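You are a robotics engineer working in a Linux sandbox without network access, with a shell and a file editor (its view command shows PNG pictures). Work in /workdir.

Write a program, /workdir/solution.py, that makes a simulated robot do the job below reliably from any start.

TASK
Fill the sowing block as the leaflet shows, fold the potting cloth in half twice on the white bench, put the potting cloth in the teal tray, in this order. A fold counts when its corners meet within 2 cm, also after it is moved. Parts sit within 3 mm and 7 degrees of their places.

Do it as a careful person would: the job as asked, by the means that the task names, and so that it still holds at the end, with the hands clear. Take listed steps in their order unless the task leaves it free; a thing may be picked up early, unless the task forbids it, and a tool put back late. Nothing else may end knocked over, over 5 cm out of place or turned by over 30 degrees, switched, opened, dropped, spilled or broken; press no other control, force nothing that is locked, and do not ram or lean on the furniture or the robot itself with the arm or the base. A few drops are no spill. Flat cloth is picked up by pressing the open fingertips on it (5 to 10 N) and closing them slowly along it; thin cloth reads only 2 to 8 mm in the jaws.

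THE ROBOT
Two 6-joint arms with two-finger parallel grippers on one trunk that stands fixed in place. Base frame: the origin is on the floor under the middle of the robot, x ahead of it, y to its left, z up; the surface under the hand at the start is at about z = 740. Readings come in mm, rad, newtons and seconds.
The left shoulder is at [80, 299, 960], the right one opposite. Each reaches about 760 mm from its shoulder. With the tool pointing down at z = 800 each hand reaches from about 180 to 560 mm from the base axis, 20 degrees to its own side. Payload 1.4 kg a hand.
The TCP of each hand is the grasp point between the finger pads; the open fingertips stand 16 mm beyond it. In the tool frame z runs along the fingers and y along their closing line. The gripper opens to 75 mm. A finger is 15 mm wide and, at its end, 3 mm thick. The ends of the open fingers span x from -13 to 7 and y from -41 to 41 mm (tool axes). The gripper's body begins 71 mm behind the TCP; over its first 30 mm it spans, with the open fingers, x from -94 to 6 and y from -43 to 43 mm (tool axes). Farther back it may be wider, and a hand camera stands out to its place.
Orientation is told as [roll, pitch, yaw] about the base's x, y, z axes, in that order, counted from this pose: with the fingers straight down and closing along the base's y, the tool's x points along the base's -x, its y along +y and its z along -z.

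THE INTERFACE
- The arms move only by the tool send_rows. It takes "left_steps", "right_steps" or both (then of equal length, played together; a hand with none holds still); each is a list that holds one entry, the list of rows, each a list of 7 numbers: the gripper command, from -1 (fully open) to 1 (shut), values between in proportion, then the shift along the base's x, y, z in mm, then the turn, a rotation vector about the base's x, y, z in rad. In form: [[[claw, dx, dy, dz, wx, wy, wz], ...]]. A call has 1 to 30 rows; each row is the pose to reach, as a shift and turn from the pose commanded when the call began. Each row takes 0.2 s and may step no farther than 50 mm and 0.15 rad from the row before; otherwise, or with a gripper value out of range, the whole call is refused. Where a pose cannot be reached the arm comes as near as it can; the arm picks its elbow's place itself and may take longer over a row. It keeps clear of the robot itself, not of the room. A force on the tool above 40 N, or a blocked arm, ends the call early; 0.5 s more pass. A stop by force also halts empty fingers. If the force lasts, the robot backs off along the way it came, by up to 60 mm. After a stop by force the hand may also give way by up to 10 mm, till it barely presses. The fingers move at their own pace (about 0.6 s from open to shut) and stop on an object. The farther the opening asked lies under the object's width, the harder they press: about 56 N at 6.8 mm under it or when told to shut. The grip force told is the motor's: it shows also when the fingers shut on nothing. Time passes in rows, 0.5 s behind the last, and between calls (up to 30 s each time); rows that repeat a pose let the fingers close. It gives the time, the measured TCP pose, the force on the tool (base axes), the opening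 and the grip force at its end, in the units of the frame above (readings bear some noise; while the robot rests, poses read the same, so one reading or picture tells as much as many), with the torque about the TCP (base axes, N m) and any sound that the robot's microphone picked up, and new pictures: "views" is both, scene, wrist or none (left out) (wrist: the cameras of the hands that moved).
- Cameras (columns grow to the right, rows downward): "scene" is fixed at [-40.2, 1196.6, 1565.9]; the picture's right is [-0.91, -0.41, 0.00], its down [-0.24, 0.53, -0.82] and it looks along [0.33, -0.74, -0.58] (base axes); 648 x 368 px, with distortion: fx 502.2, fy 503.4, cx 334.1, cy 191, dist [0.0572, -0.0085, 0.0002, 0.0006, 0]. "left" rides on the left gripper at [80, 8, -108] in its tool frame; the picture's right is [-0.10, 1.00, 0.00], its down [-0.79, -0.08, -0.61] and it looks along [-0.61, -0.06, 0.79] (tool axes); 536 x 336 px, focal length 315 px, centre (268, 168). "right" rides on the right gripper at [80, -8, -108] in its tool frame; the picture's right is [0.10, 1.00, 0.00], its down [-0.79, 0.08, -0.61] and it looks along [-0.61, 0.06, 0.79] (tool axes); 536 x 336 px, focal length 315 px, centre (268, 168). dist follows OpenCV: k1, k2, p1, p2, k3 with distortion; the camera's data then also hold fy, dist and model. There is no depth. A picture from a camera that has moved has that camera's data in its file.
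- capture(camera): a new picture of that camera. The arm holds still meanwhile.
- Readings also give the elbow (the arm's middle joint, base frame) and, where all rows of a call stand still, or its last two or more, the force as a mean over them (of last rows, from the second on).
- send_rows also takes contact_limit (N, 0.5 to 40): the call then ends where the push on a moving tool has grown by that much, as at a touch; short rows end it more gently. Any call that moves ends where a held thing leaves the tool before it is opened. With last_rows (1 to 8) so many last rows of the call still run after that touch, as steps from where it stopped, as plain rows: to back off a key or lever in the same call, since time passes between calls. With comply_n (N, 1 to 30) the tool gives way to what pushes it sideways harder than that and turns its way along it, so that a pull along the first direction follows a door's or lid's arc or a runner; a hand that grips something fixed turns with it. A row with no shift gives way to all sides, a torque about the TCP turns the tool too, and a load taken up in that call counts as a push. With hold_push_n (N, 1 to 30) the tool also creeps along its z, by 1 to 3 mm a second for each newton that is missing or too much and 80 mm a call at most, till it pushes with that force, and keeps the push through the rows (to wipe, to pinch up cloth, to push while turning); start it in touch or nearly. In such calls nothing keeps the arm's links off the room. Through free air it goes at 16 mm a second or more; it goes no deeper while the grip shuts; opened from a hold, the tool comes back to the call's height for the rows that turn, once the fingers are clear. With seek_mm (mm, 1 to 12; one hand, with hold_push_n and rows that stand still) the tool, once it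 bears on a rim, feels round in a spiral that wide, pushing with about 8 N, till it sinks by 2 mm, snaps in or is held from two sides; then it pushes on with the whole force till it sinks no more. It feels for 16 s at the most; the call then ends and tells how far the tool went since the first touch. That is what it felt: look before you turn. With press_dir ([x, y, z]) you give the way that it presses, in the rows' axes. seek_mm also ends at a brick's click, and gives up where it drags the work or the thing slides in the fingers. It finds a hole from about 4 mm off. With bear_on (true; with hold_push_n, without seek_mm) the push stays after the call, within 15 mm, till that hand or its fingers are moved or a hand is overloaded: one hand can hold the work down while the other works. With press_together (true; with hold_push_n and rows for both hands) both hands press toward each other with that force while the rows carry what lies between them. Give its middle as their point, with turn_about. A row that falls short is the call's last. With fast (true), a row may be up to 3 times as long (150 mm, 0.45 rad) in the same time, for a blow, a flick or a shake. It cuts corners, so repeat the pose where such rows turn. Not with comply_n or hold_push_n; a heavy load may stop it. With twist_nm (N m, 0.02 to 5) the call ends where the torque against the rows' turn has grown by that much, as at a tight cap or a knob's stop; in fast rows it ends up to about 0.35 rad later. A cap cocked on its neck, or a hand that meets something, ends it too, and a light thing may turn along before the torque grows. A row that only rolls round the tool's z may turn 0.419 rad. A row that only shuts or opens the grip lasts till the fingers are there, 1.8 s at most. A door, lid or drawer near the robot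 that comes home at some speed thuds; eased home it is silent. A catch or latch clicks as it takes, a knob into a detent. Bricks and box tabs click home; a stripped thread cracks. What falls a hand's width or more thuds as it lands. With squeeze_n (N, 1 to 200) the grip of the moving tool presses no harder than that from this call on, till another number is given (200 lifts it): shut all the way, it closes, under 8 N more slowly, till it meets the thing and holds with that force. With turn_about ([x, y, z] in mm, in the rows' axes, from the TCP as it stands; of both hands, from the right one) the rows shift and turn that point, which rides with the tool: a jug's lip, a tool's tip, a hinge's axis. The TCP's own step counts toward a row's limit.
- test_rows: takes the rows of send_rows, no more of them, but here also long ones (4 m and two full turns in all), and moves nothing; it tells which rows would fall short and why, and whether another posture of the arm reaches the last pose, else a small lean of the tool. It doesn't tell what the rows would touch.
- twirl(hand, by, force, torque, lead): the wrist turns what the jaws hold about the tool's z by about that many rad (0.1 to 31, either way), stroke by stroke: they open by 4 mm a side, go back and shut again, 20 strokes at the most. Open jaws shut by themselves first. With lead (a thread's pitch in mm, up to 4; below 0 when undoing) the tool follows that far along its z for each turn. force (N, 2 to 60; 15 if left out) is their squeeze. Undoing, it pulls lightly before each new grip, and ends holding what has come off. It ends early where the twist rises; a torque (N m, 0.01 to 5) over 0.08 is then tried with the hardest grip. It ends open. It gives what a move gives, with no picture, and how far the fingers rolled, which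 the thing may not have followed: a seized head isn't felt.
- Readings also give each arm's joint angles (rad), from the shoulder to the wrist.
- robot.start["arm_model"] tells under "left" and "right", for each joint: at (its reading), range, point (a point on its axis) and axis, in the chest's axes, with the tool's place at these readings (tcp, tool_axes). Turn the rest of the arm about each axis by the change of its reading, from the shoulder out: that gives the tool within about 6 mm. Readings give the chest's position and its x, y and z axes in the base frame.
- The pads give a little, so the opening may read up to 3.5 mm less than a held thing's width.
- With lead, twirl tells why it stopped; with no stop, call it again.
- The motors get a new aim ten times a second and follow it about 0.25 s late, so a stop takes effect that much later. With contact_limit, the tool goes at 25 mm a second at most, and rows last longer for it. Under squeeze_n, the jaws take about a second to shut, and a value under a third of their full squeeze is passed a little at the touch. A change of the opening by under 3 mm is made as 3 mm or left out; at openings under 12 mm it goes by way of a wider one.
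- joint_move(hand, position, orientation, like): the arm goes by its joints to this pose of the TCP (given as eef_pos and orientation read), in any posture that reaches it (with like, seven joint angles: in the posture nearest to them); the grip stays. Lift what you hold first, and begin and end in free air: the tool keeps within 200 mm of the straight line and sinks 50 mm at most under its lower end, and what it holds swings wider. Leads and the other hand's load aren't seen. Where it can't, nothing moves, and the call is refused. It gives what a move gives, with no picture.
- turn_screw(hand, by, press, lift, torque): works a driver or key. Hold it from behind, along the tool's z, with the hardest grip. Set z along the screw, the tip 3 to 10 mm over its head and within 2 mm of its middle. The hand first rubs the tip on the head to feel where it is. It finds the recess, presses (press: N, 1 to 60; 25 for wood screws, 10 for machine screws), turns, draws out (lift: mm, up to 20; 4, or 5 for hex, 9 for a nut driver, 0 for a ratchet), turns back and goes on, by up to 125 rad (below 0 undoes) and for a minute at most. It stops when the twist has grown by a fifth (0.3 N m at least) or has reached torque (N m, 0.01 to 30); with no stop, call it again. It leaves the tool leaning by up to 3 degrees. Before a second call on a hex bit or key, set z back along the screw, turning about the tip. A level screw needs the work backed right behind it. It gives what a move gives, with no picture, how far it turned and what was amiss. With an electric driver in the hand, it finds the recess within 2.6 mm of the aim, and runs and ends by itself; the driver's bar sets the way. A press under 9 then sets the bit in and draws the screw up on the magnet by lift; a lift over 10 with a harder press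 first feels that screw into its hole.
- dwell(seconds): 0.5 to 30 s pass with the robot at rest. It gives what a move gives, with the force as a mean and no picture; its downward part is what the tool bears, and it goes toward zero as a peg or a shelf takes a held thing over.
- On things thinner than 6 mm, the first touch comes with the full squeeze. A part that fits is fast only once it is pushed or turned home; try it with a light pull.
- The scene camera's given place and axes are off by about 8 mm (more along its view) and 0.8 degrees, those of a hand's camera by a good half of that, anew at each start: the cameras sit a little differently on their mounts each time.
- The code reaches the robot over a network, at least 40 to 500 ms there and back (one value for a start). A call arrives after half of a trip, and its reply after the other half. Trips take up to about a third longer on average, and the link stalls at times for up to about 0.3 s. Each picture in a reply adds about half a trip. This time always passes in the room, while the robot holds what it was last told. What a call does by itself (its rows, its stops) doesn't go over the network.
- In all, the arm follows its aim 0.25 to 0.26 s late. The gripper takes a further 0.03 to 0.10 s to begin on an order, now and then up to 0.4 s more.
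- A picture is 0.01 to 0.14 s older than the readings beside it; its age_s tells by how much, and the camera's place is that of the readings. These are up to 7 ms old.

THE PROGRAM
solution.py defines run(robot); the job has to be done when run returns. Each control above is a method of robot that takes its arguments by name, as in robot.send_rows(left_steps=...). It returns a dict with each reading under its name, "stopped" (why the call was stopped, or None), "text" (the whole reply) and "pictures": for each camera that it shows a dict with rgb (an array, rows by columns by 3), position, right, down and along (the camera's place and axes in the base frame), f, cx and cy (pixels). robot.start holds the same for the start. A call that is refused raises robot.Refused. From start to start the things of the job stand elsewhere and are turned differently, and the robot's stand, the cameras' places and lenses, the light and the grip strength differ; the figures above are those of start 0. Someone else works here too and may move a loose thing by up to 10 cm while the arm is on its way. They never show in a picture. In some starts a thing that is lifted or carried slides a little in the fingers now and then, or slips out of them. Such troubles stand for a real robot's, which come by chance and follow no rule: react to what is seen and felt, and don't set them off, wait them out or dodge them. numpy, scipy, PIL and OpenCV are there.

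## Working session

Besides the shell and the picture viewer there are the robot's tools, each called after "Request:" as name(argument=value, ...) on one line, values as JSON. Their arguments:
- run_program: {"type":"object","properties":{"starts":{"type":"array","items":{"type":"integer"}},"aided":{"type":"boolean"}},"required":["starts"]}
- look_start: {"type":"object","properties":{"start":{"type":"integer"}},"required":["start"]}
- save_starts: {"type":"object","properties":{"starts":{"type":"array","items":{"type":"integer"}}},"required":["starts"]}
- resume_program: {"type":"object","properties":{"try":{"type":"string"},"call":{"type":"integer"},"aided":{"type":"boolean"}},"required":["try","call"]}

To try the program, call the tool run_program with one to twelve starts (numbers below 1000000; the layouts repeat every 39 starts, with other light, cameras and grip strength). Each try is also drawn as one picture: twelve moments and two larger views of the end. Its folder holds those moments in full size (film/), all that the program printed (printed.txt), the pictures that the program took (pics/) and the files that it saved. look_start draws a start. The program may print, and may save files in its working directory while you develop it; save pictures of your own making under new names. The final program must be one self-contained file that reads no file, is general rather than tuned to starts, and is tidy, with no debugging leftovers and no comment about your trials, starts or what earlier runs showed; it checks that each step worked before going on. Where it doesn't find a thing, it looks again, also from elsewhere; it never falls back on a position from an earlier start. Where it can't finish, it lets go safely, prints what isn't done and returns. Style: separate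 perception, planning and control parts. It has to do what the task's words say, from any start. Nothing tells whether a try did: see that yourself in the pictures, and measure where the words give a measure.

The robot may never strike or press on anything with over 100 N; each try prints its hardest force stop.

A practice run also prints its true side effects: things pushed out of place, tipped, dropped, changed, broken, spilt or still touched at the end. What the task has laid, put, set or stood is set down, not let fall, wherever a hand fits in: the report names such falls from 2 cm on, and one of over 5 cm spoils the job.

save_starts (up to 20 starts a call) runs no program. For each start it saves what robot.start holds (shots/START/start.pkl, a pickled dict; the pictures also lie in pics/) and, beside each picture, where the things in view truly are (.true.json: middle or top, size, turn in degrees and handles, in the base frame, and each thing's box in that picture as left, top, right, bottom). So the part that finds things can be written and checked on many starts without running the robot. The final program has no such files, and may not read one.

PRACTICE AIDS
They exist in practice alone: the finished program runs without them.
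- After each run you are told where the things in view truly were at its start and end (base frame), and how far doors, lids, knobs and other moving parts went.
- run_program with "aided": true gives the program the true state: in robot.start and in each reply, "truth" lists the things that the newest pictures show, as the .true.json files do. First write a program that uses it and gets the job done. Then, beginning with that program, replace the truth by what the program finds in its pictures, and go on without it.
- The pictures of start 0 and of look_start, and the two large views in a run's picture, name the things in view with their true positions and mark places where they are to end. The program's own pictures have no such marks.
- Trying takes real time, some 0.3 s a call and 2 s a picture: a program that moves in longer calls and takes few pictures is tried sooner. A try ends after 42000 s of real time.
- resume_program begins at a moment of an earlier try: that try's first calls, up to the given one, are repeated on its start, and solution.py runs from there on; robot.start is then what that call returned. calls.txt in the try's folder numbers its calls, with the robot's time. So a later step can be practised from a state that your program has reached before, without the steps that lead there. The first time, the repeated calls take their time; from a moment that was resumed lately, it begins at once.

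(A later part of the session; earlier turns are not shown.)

View /workdir/view/a.png

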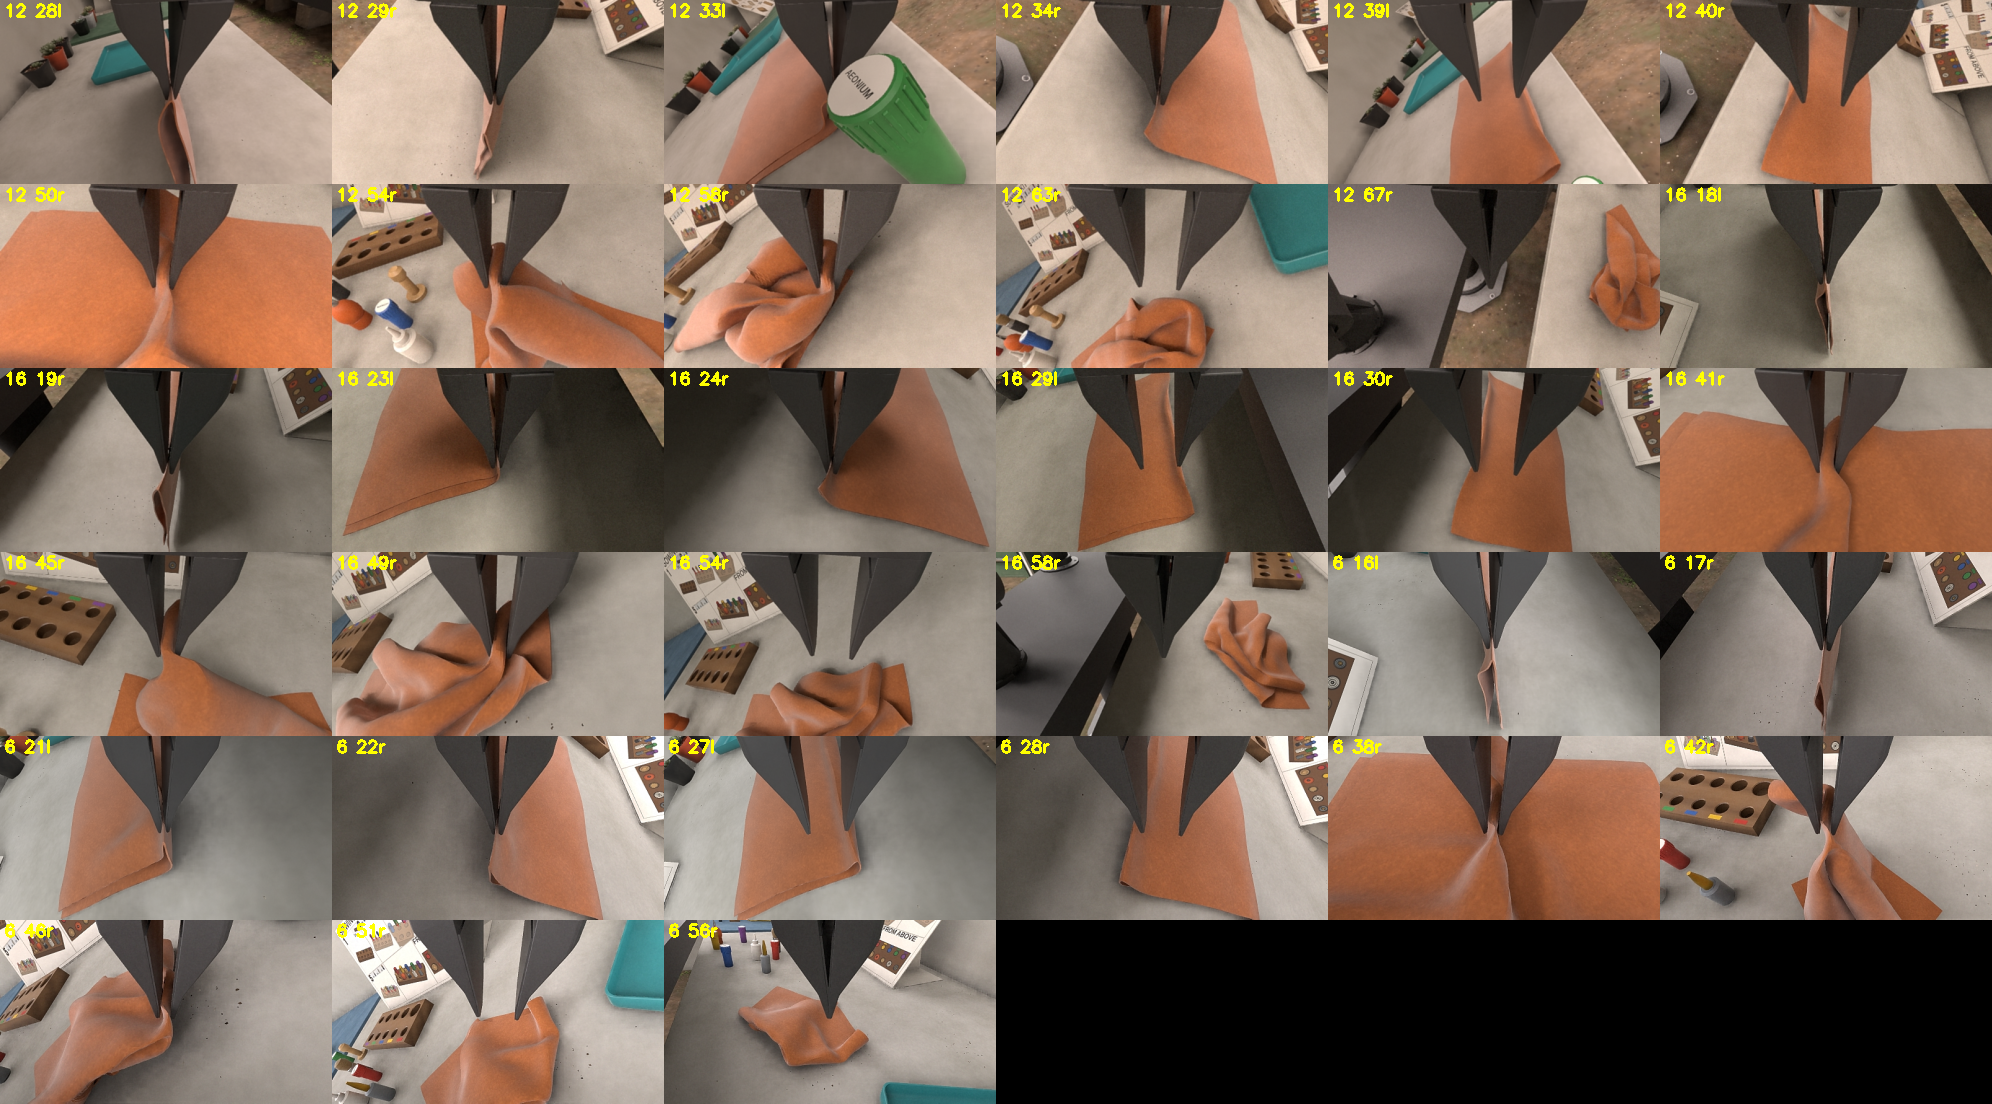

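```bash
cd /workdir && ls . src dev && wc -l src/* && cat dev/cx.py
```

```text
.:
__pycache__
dev
pics
runs
shots
solution.py
src
start0
view

dev:
_kin_part.py
build.sh
calib.pkl
cals.py
clothlib.py
common.py
cx.py
devhead.py
e1.py
e2.py
e3.py
e4.py
e5.py
e6.py
e7.py
errmodel.py
explib.py
explib2.py
finger.pkl
fitblock.py
fitfinger.py
fitprof.py
kin.py
lg.sh
lib.py
log.txt
mkcal.py
off.py
pic.py
shots.py
show.py
sights.pkl
t1.py
t10.py
t11.py
t12.py
t13.py
t14.py
t15.py
t16.py
t17.py
t18.py
t19.py
t2.py
t20.py
t21.py
t22.py
t23.py
t24.py
t25.py
t26.py
t27.py
t28.py
t29.py
t3.py
t30.py
t31.py
t4.py
t5.py
t6.py
t7.py
t8.py
t9.py
tr.sh
tt.py
x1.py
x2.py
x3.py
x4.py
x5.py
x6.py
x7.py

src:
00_head.py
10_things.py
12_parts.py
20_see.py
25_seeparts.py
40_plan.py
44_grasps.py
60_control.py
70_survey.py
74_fill.py
  152 src/00_head.py
   96 src/10_things.py
   90 src/12_parts.py
  315 src/20_see.py
  111 src/25_seeparts.py
  113 src/40_plan.py
  161 src/44_grasps.py
  145 src/60_control.py
  187 src/70_survey.py
  172 src/74_fill.py
 1542 total
# cloth experiment helpers (truth based)
TILTS=np.arange(-24,49,4)*DEG
TIPS=grid_of([-5.2,5.9],[-4,4],[16])
def tip_pose(tip,axes):
    low=(TIPS-[0,0,16])@np.swapaxes(axes,-1,-2)
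    return pose_of(tip-axes[...,2]*16-low[...,2].min(-1)[...,None]*UP,axes)
def cost_of(arm,poses,gap=20):
    q=arm.rig.joints_for(poses)
    return 100*~reachable(arm.kinematics,q)+2*soft(q[...,2],.75,.36)+20*soft(body_clearance(arm.kinematics,q,gap),12,0)+soft(q[...,3],1.62,1.72)
def tilted(arm,tips,base,axis,liked=0.0,first=None,gap=20):
    tips=np.array(tips,float); poses=tip_pose(tips[:,None],rot(TILTS[:,None]*axis)@base)
    cost=np.abs(TILTS-np.reshape(liked,(-1,1)))+cost_of(arm,poses,gap)
    ch=np.abs(TILTS[:,None]-TILTS); ch=.5*ch+30*(ch>9*DEG)
    tot=cost[0]+(0 if first is None else 30*(np.abs(TILTS-first)>9*DEG)); back=[]
    for c in cost[1:]:
        m=tot[None]+ch; back.append(m.argmin(1)); tot=m.min(1)+c
    k=[tot.argmin()]
    for b in back[::-1]: k.append(b[k[-1]])
    k=k[::-1]; tot.min()>25 and say('   tilts',arm.side,(TILTS[k]/DEG).round().astype(int).tolist(),'cost',round(tot.min(),1))
    if tot.min()>100: raise Failure('unreachable')
    return poses[np.arange(len(tips)),k],TILTS[k[-1]]
def tip_of(arm): return apply(arm.pose,[0,0,16])
def dense(pts,step):
    pts=np.array(pts,float); return np.concatenate([np.linspace(a,b,int(np.linalg.norm(b[...,:3]-a[...,:3],axis=-1).max()/step)+2)[1:] for a,b in zip(pts,pts[1:])])
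class X:
    def __init__(s,robot): s.robot,s.W=begin(robot); s.B=s.W.body; s.L,s.R=s.B.arms; s.base={}; s.tip={}; s.tilt={}
    def shot(s,tag,*arms,quiet=False):
        s.B.read(s.robot.dwell(seconds=.5)); s.robot.capture(camera='scene'); n=_CLOCK[0]
        for a in arms: s.robot.capture(camera=a.side)
        t=s.robot.T['potting cloth']; C=np.array(t['own_corners']); s.top=t['top_z']-740
        quiet or say('SHOT',tag,n,' '.join('%d,%d,%d'%tuple(c-[0,0,740]) for c in C),'top',int(s.top),'g',s.L.gap,s.R.gap); return C
    def go(s,way,axis,step=15,**k):
        """way: arm -> [(tip, liked tilt)]"""
        arms=list(way); pts=dense(np.stack([[np.r_[s.tip[a],s.tilt[a]],*[np.r_[p,t*DEG] for p,t in way[a]]] for a in arms],1),step); P={}
        for i,a in enumerate(arms): P[a],s.tilt[a]=tilted(a,pts[:,i,:3],s.base[a],axis,pts[:,i,3],s.tilt[a]); s.tip[a]=pts[-1,i,:3]
        return s.B.follow_all(P,45,**k)
    def above(s,spots,yaws,gap,h=110,liked=0):
        P={}
        for a,p in spots.items():
            p=np.r_[p[:2],741]; axes=tool_pose(np.zeros(3),yaws[a],TILTS)[:,:3,:3]; poses=tip_pose((p+np.linspace(h,0,5)[:,None]*UP)[:,None],axes)
            c=cost_of(a,poses,gap).max(0)+np.abs(TILTS-liked*DEG); k=c.argmin(); P[a]=poses[:,k]; s.base[a]=axes[k]; s.tip[a]=p; s.tilt[a]=0
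            if k!=6: say('  lean',a.side,round(TILTS[k]/DEG),round(c[k],1))
            if c[k]>50: raise Failure('unreachable')
        s.B.play({a:high_way(a.kinematics,a.wanted,a.rig.joints_for(P[a][0])) for a in P},{a:gap for a in P})
        s.B.follow_all({a:[*P[a][1:-1],shifted(P[a][-1],10*UP)] for a in P},18,rest=1)
        for a in P: s.B.settle(a,shifted(P[a][-1],10*UP),[0,0,16],1.0,4)
        return {a:P[a][-1] for a in P}
    def press(s,P,press=12):
        s.B.follow_all({a:[shifted(P[a],-press*UP)] for a in P},6,rest=2,touching=True)
    def pinch(s,P,press=12,lift=10,rate=7,mode='steps',push=7):
        rows=max(1,int(min(a.opening for a in P)/rate)); s.press(P,press)
        f=[a.force[2] for a in P]; z=[tip_of(a)-apply(P[a],[0,0,16]) for a in P]
        for _ in range(3):
            n=1 if mode in('fast','soft') else rows
            k=dict(hold_push_n=push) if mode=='hold' else dict(squeeze_n=6) if mode=='soft' else {}
            if s.B.play({a:np.tile(a.wanted,(n,1)) for a in P},{a:0 for a in P},rest=3,touching=True,**k): break
            s.press(P,press)
        g=[a.gap for a in P]
        if mode=='soft': s.B.play({a:a.wanted[None] for a in P},{a:0 for a in P},rest=2,touching=True,squeeze_n=200)
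        s.B.follow_all({a:[shifted(P[a],lift*UP)] for a in P},8,touching=True,rest=1)
        for a in P: s.tip[a]=s.tip[a]+lift*UP
        say('  pinch f',np.round(f),'off',np.round(z).astype(int).tolist(),'gap',g,[a.gap for a in P])
        if not all(a.gap>.7 for a in P): s.shot('missed',*P); raise Failure('missed')
    def release(s,arms,gap=25,back=35):
        s.B.play({a:a.wanted[None] for a in arms},{a:gap for a in arms},rest=1,touching=True)
        s.B.follow_all({a:[a.goal@pose_of([0,0,-back]),shifted(a.goal@pose_of([0,0,-back]),80*UP)] for a in arms},12)
    def overview(s,tag,c):
        q=s.W.lookouts[s.R].covering(np.r_[c[:2],741]+level_shifts(120,30),0.,1)[0]
        s.W.park(s.L); s.B.travel(s.R,q,0.); return s.shot(tag,s.R)
def spread(C): return np.linalg.norm(C[:,None]-C,axis=2).max().round()
def drag(x,C,to,d=30):
    L,R=x.L,x.R; sg={L:1,R:-1}; C=C*[1,1,0]; ey=unit(C[0]+C[3]-C[1]-C[2]); ex=np.cross(ey,UP); c=C.mean(0)
    off={a:-ex*(171-d)+sg[a]*ey*120 for a in sg}; P=x.above({a:c+off[a] for a in sg},{a:0 for a in sg},0); x.press(P,8)
    x.B.follow_all({a:[shifted(P[a],np.r_[to,0]+about(2,-heading(ex))@off[a]-c-off[a]-8*UP)] for a in sg},8,rest=1,touching=True)
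    x.B.follow_all({a:[shifted(a.goal,110*UP)] for a in sg},15); return x.shot('dragged')
def fold1(x,gap=48,side=30,endtilt=36,mode='hold',zend=6,run=1.0):
    L,R=x.L,x.R; sg={L:1,R:-1}; C=x.shot('start'); edge=x.robot.T['white bench']['top'][0]-345
    if C[:,0].mean()>490: C=drag(x,C,[484,C[:,1].mean()+10])
    C=C*[1,1,0]+741*UP; ey=unit(C[0]+C[3]-C[1]-C[2]); ex=np.cross(ey,UP); c=C.mean(0); half=162-side
    P=x.above({a:c+sg[a]*ey*half for a in sg},{a:heading(-sg[a]*ey) for a in sg},gap); x.pinch(P,mode=mode)
    C=x.shot('pinched',L,R); say('   legs',[round((C[i]-c)@ex) for i in range(4)])
    ell=171-gap/2; X=max(edge+65,270); at=lambda pts:{a:[(c+ex*(px-c[0])+sg[a]*ey*half+pz*UP,t) for px,pz,t in pts] for a in sg}
    x.go(at([(c[0],ell+15,0),(X+ell*run+15,ell+15,0)]),-ey); x.shot('hang',L,R)
    x.go(at([(X+ell*run-25,ell-20,8),(X+15,25,endtilt),(X,zend,endtilt)]),-ey); x.shot('laid',L,R)
    x.release([L,R]); C=x.shot('fold1',L,R); say('RESULT1',np.round([(C[0]-C[3])@ex,(C[0]-C[3])@ey,(C[1]-C[2])@ex,(C[1]-C[2])@ey])); return C
def fold2(x,C,gap=70,frac=.5,endtilt=36,mode='hold',hang=35,let=True):
    R=x.R; x.W.park(x.L); C=C*[1,1,0]+741*UP; ey=unit(C[0]+C[3]-C[1]-C[2]); ex=np.cross(ey,UP); c=C.mean(0)-ex*168*frac
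    P=x.above({R:c},{R:heading(ex)},gap); x.pinch(P,mode=mode)
    C=x.shot('pinched2',R); say('   legs',[round((C[i]-c)@ey) for i in range(4)])
    ell=162-gap/2; at=lambda pts:{R:[(c+ey*py+pz*UP,t) for py,pz,t in pts]}
    x.go(at([(0,ell+hang,0),(70,ell+hang,0)]),ex); x.shot('hang2',R)
    x.go(at([(25,ell-15,8),(-ell+40,25,endtilt),(-ell+20,8,endtilt)]),ex); C=x.shot('laid2',R); say('RESULT2 held',spread(C))
    if let: x.release([R]); C=x.shot('fold2',R); say('RESULT2',spread(C))
    return C
```

```bash
cd /workdir && cat dev/x6.py dev/devhead.py dev/build.sh && cat src/00_head.py src/10_things.py
```

```text
V={6:(dict(),dict(frac=.5)),16:(dict(gap=40,side=20),dict(frac=.2)),11:(dict(gap=60,side=40,endtilt=0),dict(frac=.35,endtilt=0)),12:(dict(mode='steps'),dict(frac=.5,gap=62,hang=10))}
def run(robot):
    x=X(robot); v=V[x.W.number]; say(v)
    try:
        C=fold1(x,**v[0]); C=fold2(x,C,**v[1]); x.overview('end',C.mean(0)+[-80,-60,0])
    except Exception: say('FAILED',traceback.format_exc()[-200:])
import pickle, time, traceback
_TXT=open('log.txt','w'); _CLOCK=[0,0]; LIMIT=[1300]
def say(*a): print(f'[{_CLOCK[0]} {_CLOCK[1]:.0f}s]',*a,file=_TXT,flush=True)
np.set_printoptions(precision=2,suppress=True,linewidth=200)
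class Recorder:
    def __init__(s,robot):
        s.robot=robot; s.start=robot.start; s.Refused=robot.Refused; s.f=open('log.pkl','wb'); pickle.dump(('start',{},robot.start),s.f); s.T={}; s.note(robot.start)
    def note(s,r):
        for t in r.get('truth',[]): s.T[t['name']]=t
    def __getattr__(s,n):
        def call(**k):
            r=getattr(s.robot,n)(**k); pickle.dump((n,k,r),s.f); s.f.flush(); _CLOCK[0]+=1; _CLOCK[1]=r.get('time_s',_CLOCK[1]); s.note(r); s.last=r
            if _CLOCK[1]>LIMIT[0]: LIMIT[0]=1e9; raise TimeoutError('dev limit')
            if r.get('stopped') or (n=='send_rows' and 'out of reach' in r['text']): say('STOP',r['stopped'],'' if r['stopped'] else r['text'][-200:].replace(chr(10),' '))
            return r
        return call
def mark(view,tag,outline=None,pose=None,usable=None,pts=()):
    im=(view.edges**2-8).clip(0,255)
    if usable is not None: im[usable<.5]=im[usable<.5]*[1,.75,1]+[20,0,20]
    im=im.clip(0,255).astype(np.uint8)
    if outline is not None: pts=apply(pose,outline(apply(np.linalg.inv(pose),view.camera[:3,3]))[0])
    for u in (view.project(np.array(pts))+.5 if len(pts) else ()):
        if 0<=u[0]<im.shape[1] and 0<=u[1]<im.shape[0]: im[int(u[1]),int(u[0])]=(0,255,255)
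    cv2.imwrite(f'm{_CLOCK[0]:04d}_{tag}.jpg',np.ascontiguousarray(im[::-1,::-1,::-1]),[1,92])
#!/bin/bash
# build.sh [experiment.py] : dev build with recorder;  build.sh final : tidy build
cd /workdir
if [ "$1" = final ]; then cat src/*.py | grep -v '# DEV$' > solution.py; else
cat src/*.py dev/devhead.py > dev/lib.py
if [ -n "$1" ]; then (cd dev; cat lib.py cals.py "$@") > solution.py; else cat dev/lib.py dev/devrun.py > solution.py; fi; fi
python3 -m py_compile solution.py
"""Fill the sowing block, fold the potting cloth twice and put it in the teal tray.

Lengths are in mm and angles in rad. Poses are 4x4 matrices, in the base frame unless said otherwise.
The file runs from geometry and the models of the things through perception, planning and control to the job.
"""
import itertools
from dataclasses import dataclass

import cv2
import numpy as np
from scipy.optimize import least_squares
from scipy.spatial.transform import Rotation

DEG = np.pi / 180
UP = np.array([0.0, 0.0, 1.0])


class Failure(Exception):
    """A step that did not work."""


# ======================================================================================================
# Geometry
# ======================================================================================================

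def rot(vector):
    return Rotation.from_rotvec(vector).as_matrix()


def rotvec(matrix):
    return Rotation.from_matrix(matrix).as_rotvec()


def unit(vectors):
    return vectors / np.maximum(np.linalg.norm(vectors, axis=-1, keepdims=True), 1e-9)


def wrap(angle):
    return (angle + np.pi) % (2 * np.pi) - np.pi


def heading(vector):
    return np.arctan2(vector[..., 1], vector[..., 0])


def grid_of(*axes):
    """All combinations of the values on the axes, one to a row."""
    return np.stack(np.meshgrid(*axes, indexing="ij"), -1).reshape(-1, len(axes)).astype(float)


def about(axis, angles):
    """Turns about a coordinate axis, for one angle or an array of them."""
    i, j = (axis + 1) % 3, (axis + 2) % 3
    turns = np.zeros(np.shape(angles) + (3, 3))
    turns[..., axis, axis] = 1
    turns[..., i, i] = turns[..., j, j] = np.cos(angles)
    turns[..., j, i] = np.sin(angles)
    turns[..., i, j] = -np.sin(angles)
    return turns


def pose_of(position, axes=np.eye(3)):
    position = np.asarray(position, float)
    pose = np.zeros(np.broadcast_shapes(position.shape[:-1], axes.shape[:-2]) + (4, 4))
    pose[..., :3, :3], pose[..., :3, 3], pose[..., 3, 3] = axes, position, 1
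    return pose


def apply(pose, points):
    """Points given in the pose's frame, in the outer frame; a stack of poses gives a stack of points."""
    points = np.asarray(points, float)
    origin = pose[..., :3, 3] if points.ndim == 1 else pose[..., None, :3, 3]
    return points @ np.swapaxes(pose[..., :3, :3], -1, -2) + origin


def nudged(pose, twist):
    """The pose shifted by twist[:3] and turned about its own origin by twist[3:], in outer axes."""
    return pose_of(pose[..., :3, 3] + twist[..., :3], rot(twist[..., 3:]) @ pose[..., :3, :3])


def twist_between(start, end):
    turn = end[..., :3, :3] @ np.swapaxes(start[..., :3, :3], -1, -2)
    return np.concatenate([end[..., :3, 3] - start[..., :3, 3], rotvec(turn)], -1)


def shifted(pose, shift):
    return pose_of(pose[..., :3, 3] + shift, pose[..., :3, :3])


def tool_pose(position, yaw=0.0, tilt=0.0, lean=0.0):
    """Fingers down and closing across the yaw; tilt points them ahead, lean to the left."""
    return pose_of(position, about(2, yaw) @ about(0, lean) @ about(1, np.pi - np.asarray(tilt)))


def poses_between(start, end, step, turn=0.11):
    """Evenly spaced poses after start up to end."""
    twist = twist_between(start, end)
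    size = np.linalg.norm(twist.reshape(-1, 2, 3), axis=2) / [step, turn]
    return np.array([nudged(start, twist * share) for share in np.linspace(0, 1, int(size.max()) + 2)[1:]])


class Kinematics:
    """An arm as heading, shoulder, elbow, wrist pitch, wrist swing and roll; works on stacks of poses."""

    LIMITS = np.array([[-2.4, 2.4], [-1.45, 1.95], [0.36, 2.7], [-1.2, 1.72], [-1.45, 1.45], [-1.93, 1.93]])

    def __init__(self, start, side):
        model = start["arm_model"][side]
        points, axes = np.array(model["point"]), np.array(model["axis"])
        wrist = points[5] + axes[5] * ((points[6] - points[5]) @ axes[5])
        self.base = np.array(start["chest position"]) + [points[0, 0], points[0, 1], points[1, 2]]
        self.setback = np.linalg.norm((points[1] - points[0])[:2])
        self.links = np.linalg.norm([points[3] - points[1], points[4] - points[3], wrist - points[4]], axis=1)
        self.hand = np.array(model["tool_axes"]) @ (model["tcp"] - wrist)

    def chain(self, joints):
        """The places of shoulder, elbow, wrist pitch joint and wrist centre."""
        pitch = np.cumsum(joints[..., 1:4], -1)
        zero = np.zeros_like(pitch[..., :1])
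        out = self.setback + np.cumsum(np.concatenate([zero, self.links * np.sin(pitch)], -1), -1)
        up = np.cumsum(np.concatenate([zero, self.links * np.cos(pitch)], -1), -1)
        return self.base + np.stack([out * np.cos(joints[..., :1]), out * np.sin(joints[..., :1]), up], -1)

    def forward(self, joints):
        axes = (about(2, joints[..., 0]) @ about(1, joints[..., 1:4].sum(-1))
                @ about(0, joints[..., 4]) @ about(2, joints[..., 5]))
        return pose_of(self.chain(joints)[..., 3, :] + axes @ self.hand, axes)

    def inverse(self, pose):
        wrist = apply(pose, -self.hand) - self.base
        bearing = heading(wrist)
        axes = about(2, -bearing) @ pose[..., :3, :3]
        pitch = np.arctan2(axes[..., 0, 2], axes[..., 2, 2]) % (2 * np.pi)
        swing = -np.arcsin(np.clip(axes[..., 1, 2], -1, 1))
        roll = np.arctan2(axes[..., 1, 0], axes[..., 1, 1])
        upper, fore, last = self.links
        out = np.hypot(wrist[..., 0], wrist[..., 1]) - self.setback - last * np.sin(pitch)
        up = wrist[..., 2] - last * np.cos(pitch)
        elbow = np.arccos(np.clip((out**2 + up**2 - upper**2 - fore**2) / (2 * upper * fore), -1, 1))
        shoulder = np.arctan2(out, up) - np.arctan2(fore * np.sin(elbow), upper + fore * np.cos(elbow))
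        return np.stack([bearing, shoulder, elbow, pitch - shoulder - elbow, swing, roll], -1)

    def levers(self, joints):
        """How hard the hand's weight turns each joint, in units of a 300 mm lever."""
        pose, chain = self.forward(joints), self.chain(joints)
        arms = apply(pose, [-44.0, 0.0, -130.0])[..., None, :] - chain
        plane = about(2, joints[..., 0])
        swing_axis = (plane @ about(1, joints[..., 1:4].sum(-1)))[..., 0]
        axes = np.stack([plane[..., 1]] * 3 + [swing_axis], -2)
        levers = np.zeros(joints.shape)
        levers[..., 1:5] = (np.cross(arms, -UP) * axes).sum(-1) / 300
        return levers


# ======================================================================================================
# The things: hand, block and parts
# ======================================================================================================

BENCH = 740.0
TRUNK_MIDDLE, TRUNK_HALF = np.array([0.0, 0.0, 827.0]), np.array([160.0, 430.0, 33.0])


def line_points(start, end, step):
    """Points along a line, away from its ends, and its direction at each."""
    start, end = np.asarray(start, float), np.asarray(end, float)
    count = max(2, int(np.linalg.norm(end - start) / step))
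    shares = np.arange(1, count + 1)[:, None] / (count + 1)
    return start + (end - start) * shares, np.tile(unit(end - start), (count, 1))


def joined(pieces):
    return tuple(np.concatenate(column) for column in zip(*pieces))


class Hand:
    """The gripper's shape in the tool frame."""

    OPEN = 75.0
    TIP = 16.0
    FINGER_OUTLINE = np.array([[6.4, 23, -50], [6, 7.2, -11.3], [5.9, 2.4, 16], [5, 0, 16], [-5.2, 0, 16],
                               [-17.2, 0, 2.9], [-40.7, 0, -33]])

    @classmethod
    def outline(cls, gap):
        corners = [(cls.FINGER_OUTLINE + [0, gap / 2, 0]) * [1, side, 1] for side in (1, -1)]
        return joined(line_points(a, b, 2.5) for finger in corners for a, b in zip(finger, finger[1:]))

    @classmethod
    def hulls(cls, gap):
        """Convex pieces that together cover what the hand's own camera sees of it."""
        tip = [[6, 0, 16], [6, 2.4, 16], [-5.2, 0, 16], [-17.2, 0, 2.9], [6, 7.2, -11.3], [6, 0, -11.3], [-27, 0, -12]]
        root = [[6, 7.2, -11.3], [6, 0, -11.3], [-27, 0, -12], [6.4, 23, -50], [6.4, 24, -70], [6, 0, -70], [-65, 0, -70]]
        plate = grid_of([8, -30], [-70, 70], [-63, -75])
        return [(np.array(piece) + [0, gap / 2, 0]) * [1, side, 1] for piece in (tip, root) for side in (1, -1)] + [plate]

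    @classmethod
    def balls(cls, gap):
        """Rows of x, y, z and radius that fill the fingers, the body and the camera."""
        rows = []
        for z in (14.5, 9, 2, -6, -15, -25, -36, -48, -58):
            back = np.interp(z, [-47, -33, -14, 4, 16], [-88, -58, -38, -19, -7])
            radius = np.interp(z, [-50, -11, 16], [23, 7.2, 2.6]) / 2
            for x in np.linspace(back + radius, 6 - radius, int((6 - back) / (4 + radius)) + 1):
                rows += [[x, side * (gap / 2 + radius), z, radius] for side in (1, -1)]
        rows += [[x, y, -77, 15] for x in (-82, -57, -32, -7) for y in (-42, -14, 14, 42)]
        rows += [[x, 0, -122, 9] for x in (0, 18, 36, 54, 72)]
        return np.array(rows + [[90, 0, -122, 24], [-44, 0, -115, 36], [-44, 0, -185, 70]])


class Block:
    """The sowing block. Its frame lies in the middle of its top, with y toward the colour marks."""

    HALF = np.array([128.0, 58.0])
    HEIGHT = 28.0
    TOP = BENCH + HEIGHT
    CHAMFER = 1.2
    HOLE_DEPTH = 18.0
    HOLES = np.array([[x, y, 0.0] for y in (30, -30) for x in (-102, -51, 0, 51, 102)])
    BORES = np.array([24, 24, 24, 24, 24, 38, 32, 28, 31, 26]) / 2
    CORNERS = np.c_[HALF * [[-1, -1], [1, -1], [1, 1], [-1, 1]], np.zeros(4)]

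    @classmethod
    def outline(cls, eye):
        """The edges seen from a point: points and directions."""
        pieces = []
        for a, b in zip(cls.CORNERS, np.roll(cls.CORNERS, -1, 0)):
            pieces.append(line_points(a, b, 4))
            if (eye - a) @ np.cross(b - a, UP) > 0:
                pieces.append(line_points(a - cls.HEIGHT * UP, b - cls.HEIGHT * UP, 4))
        for hole in cls.HOLES[:5]:
            mark = hole + [[-12, 16.5, 0.2], [12, 16.5, 0.2], [12, 25, 0.2], [-12, 25, 0.2]]
            pieces += [line_points(a, b, 3) for a, b in zip(mark, np.roll(mark, -1, 0))]
        turns = about(2, np.arange(32) * np.pi / 16)
        for hole, bore in zip(cls.HOLES, cls.BORES):
            inner = hole + turns[..., 0] * bore - cls.CHAMFER * UP
            covered = ((eye - inner) * turns[..., 0]).sum(1) > (eye - inner)[:, 2]
            pieces.append((np.where(covered[:, None], hole + turns[..., 0] * (bore + cls.CHAMFER), inner), turns[..., 1]))
        return joined(pieces)

    @classmethod
    def hull(cls):
        return np.r_[cls.CORNERS, cls.CORNERS - cls.HEIGHT * UP]

    @classmethod
    def distance(cls, points):
        """Distance from points in the block's frame to its body."""
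        beyond = np.abs(points + cls.HEIGHT / 2 * UP) - np.r_[cls.HALF, cls.HEIGHT / 2]
        return np.linalg.norm(np.maximum(beyond, 0), axis=-1) + np.minimum(beyond.max(-1), 0)
```

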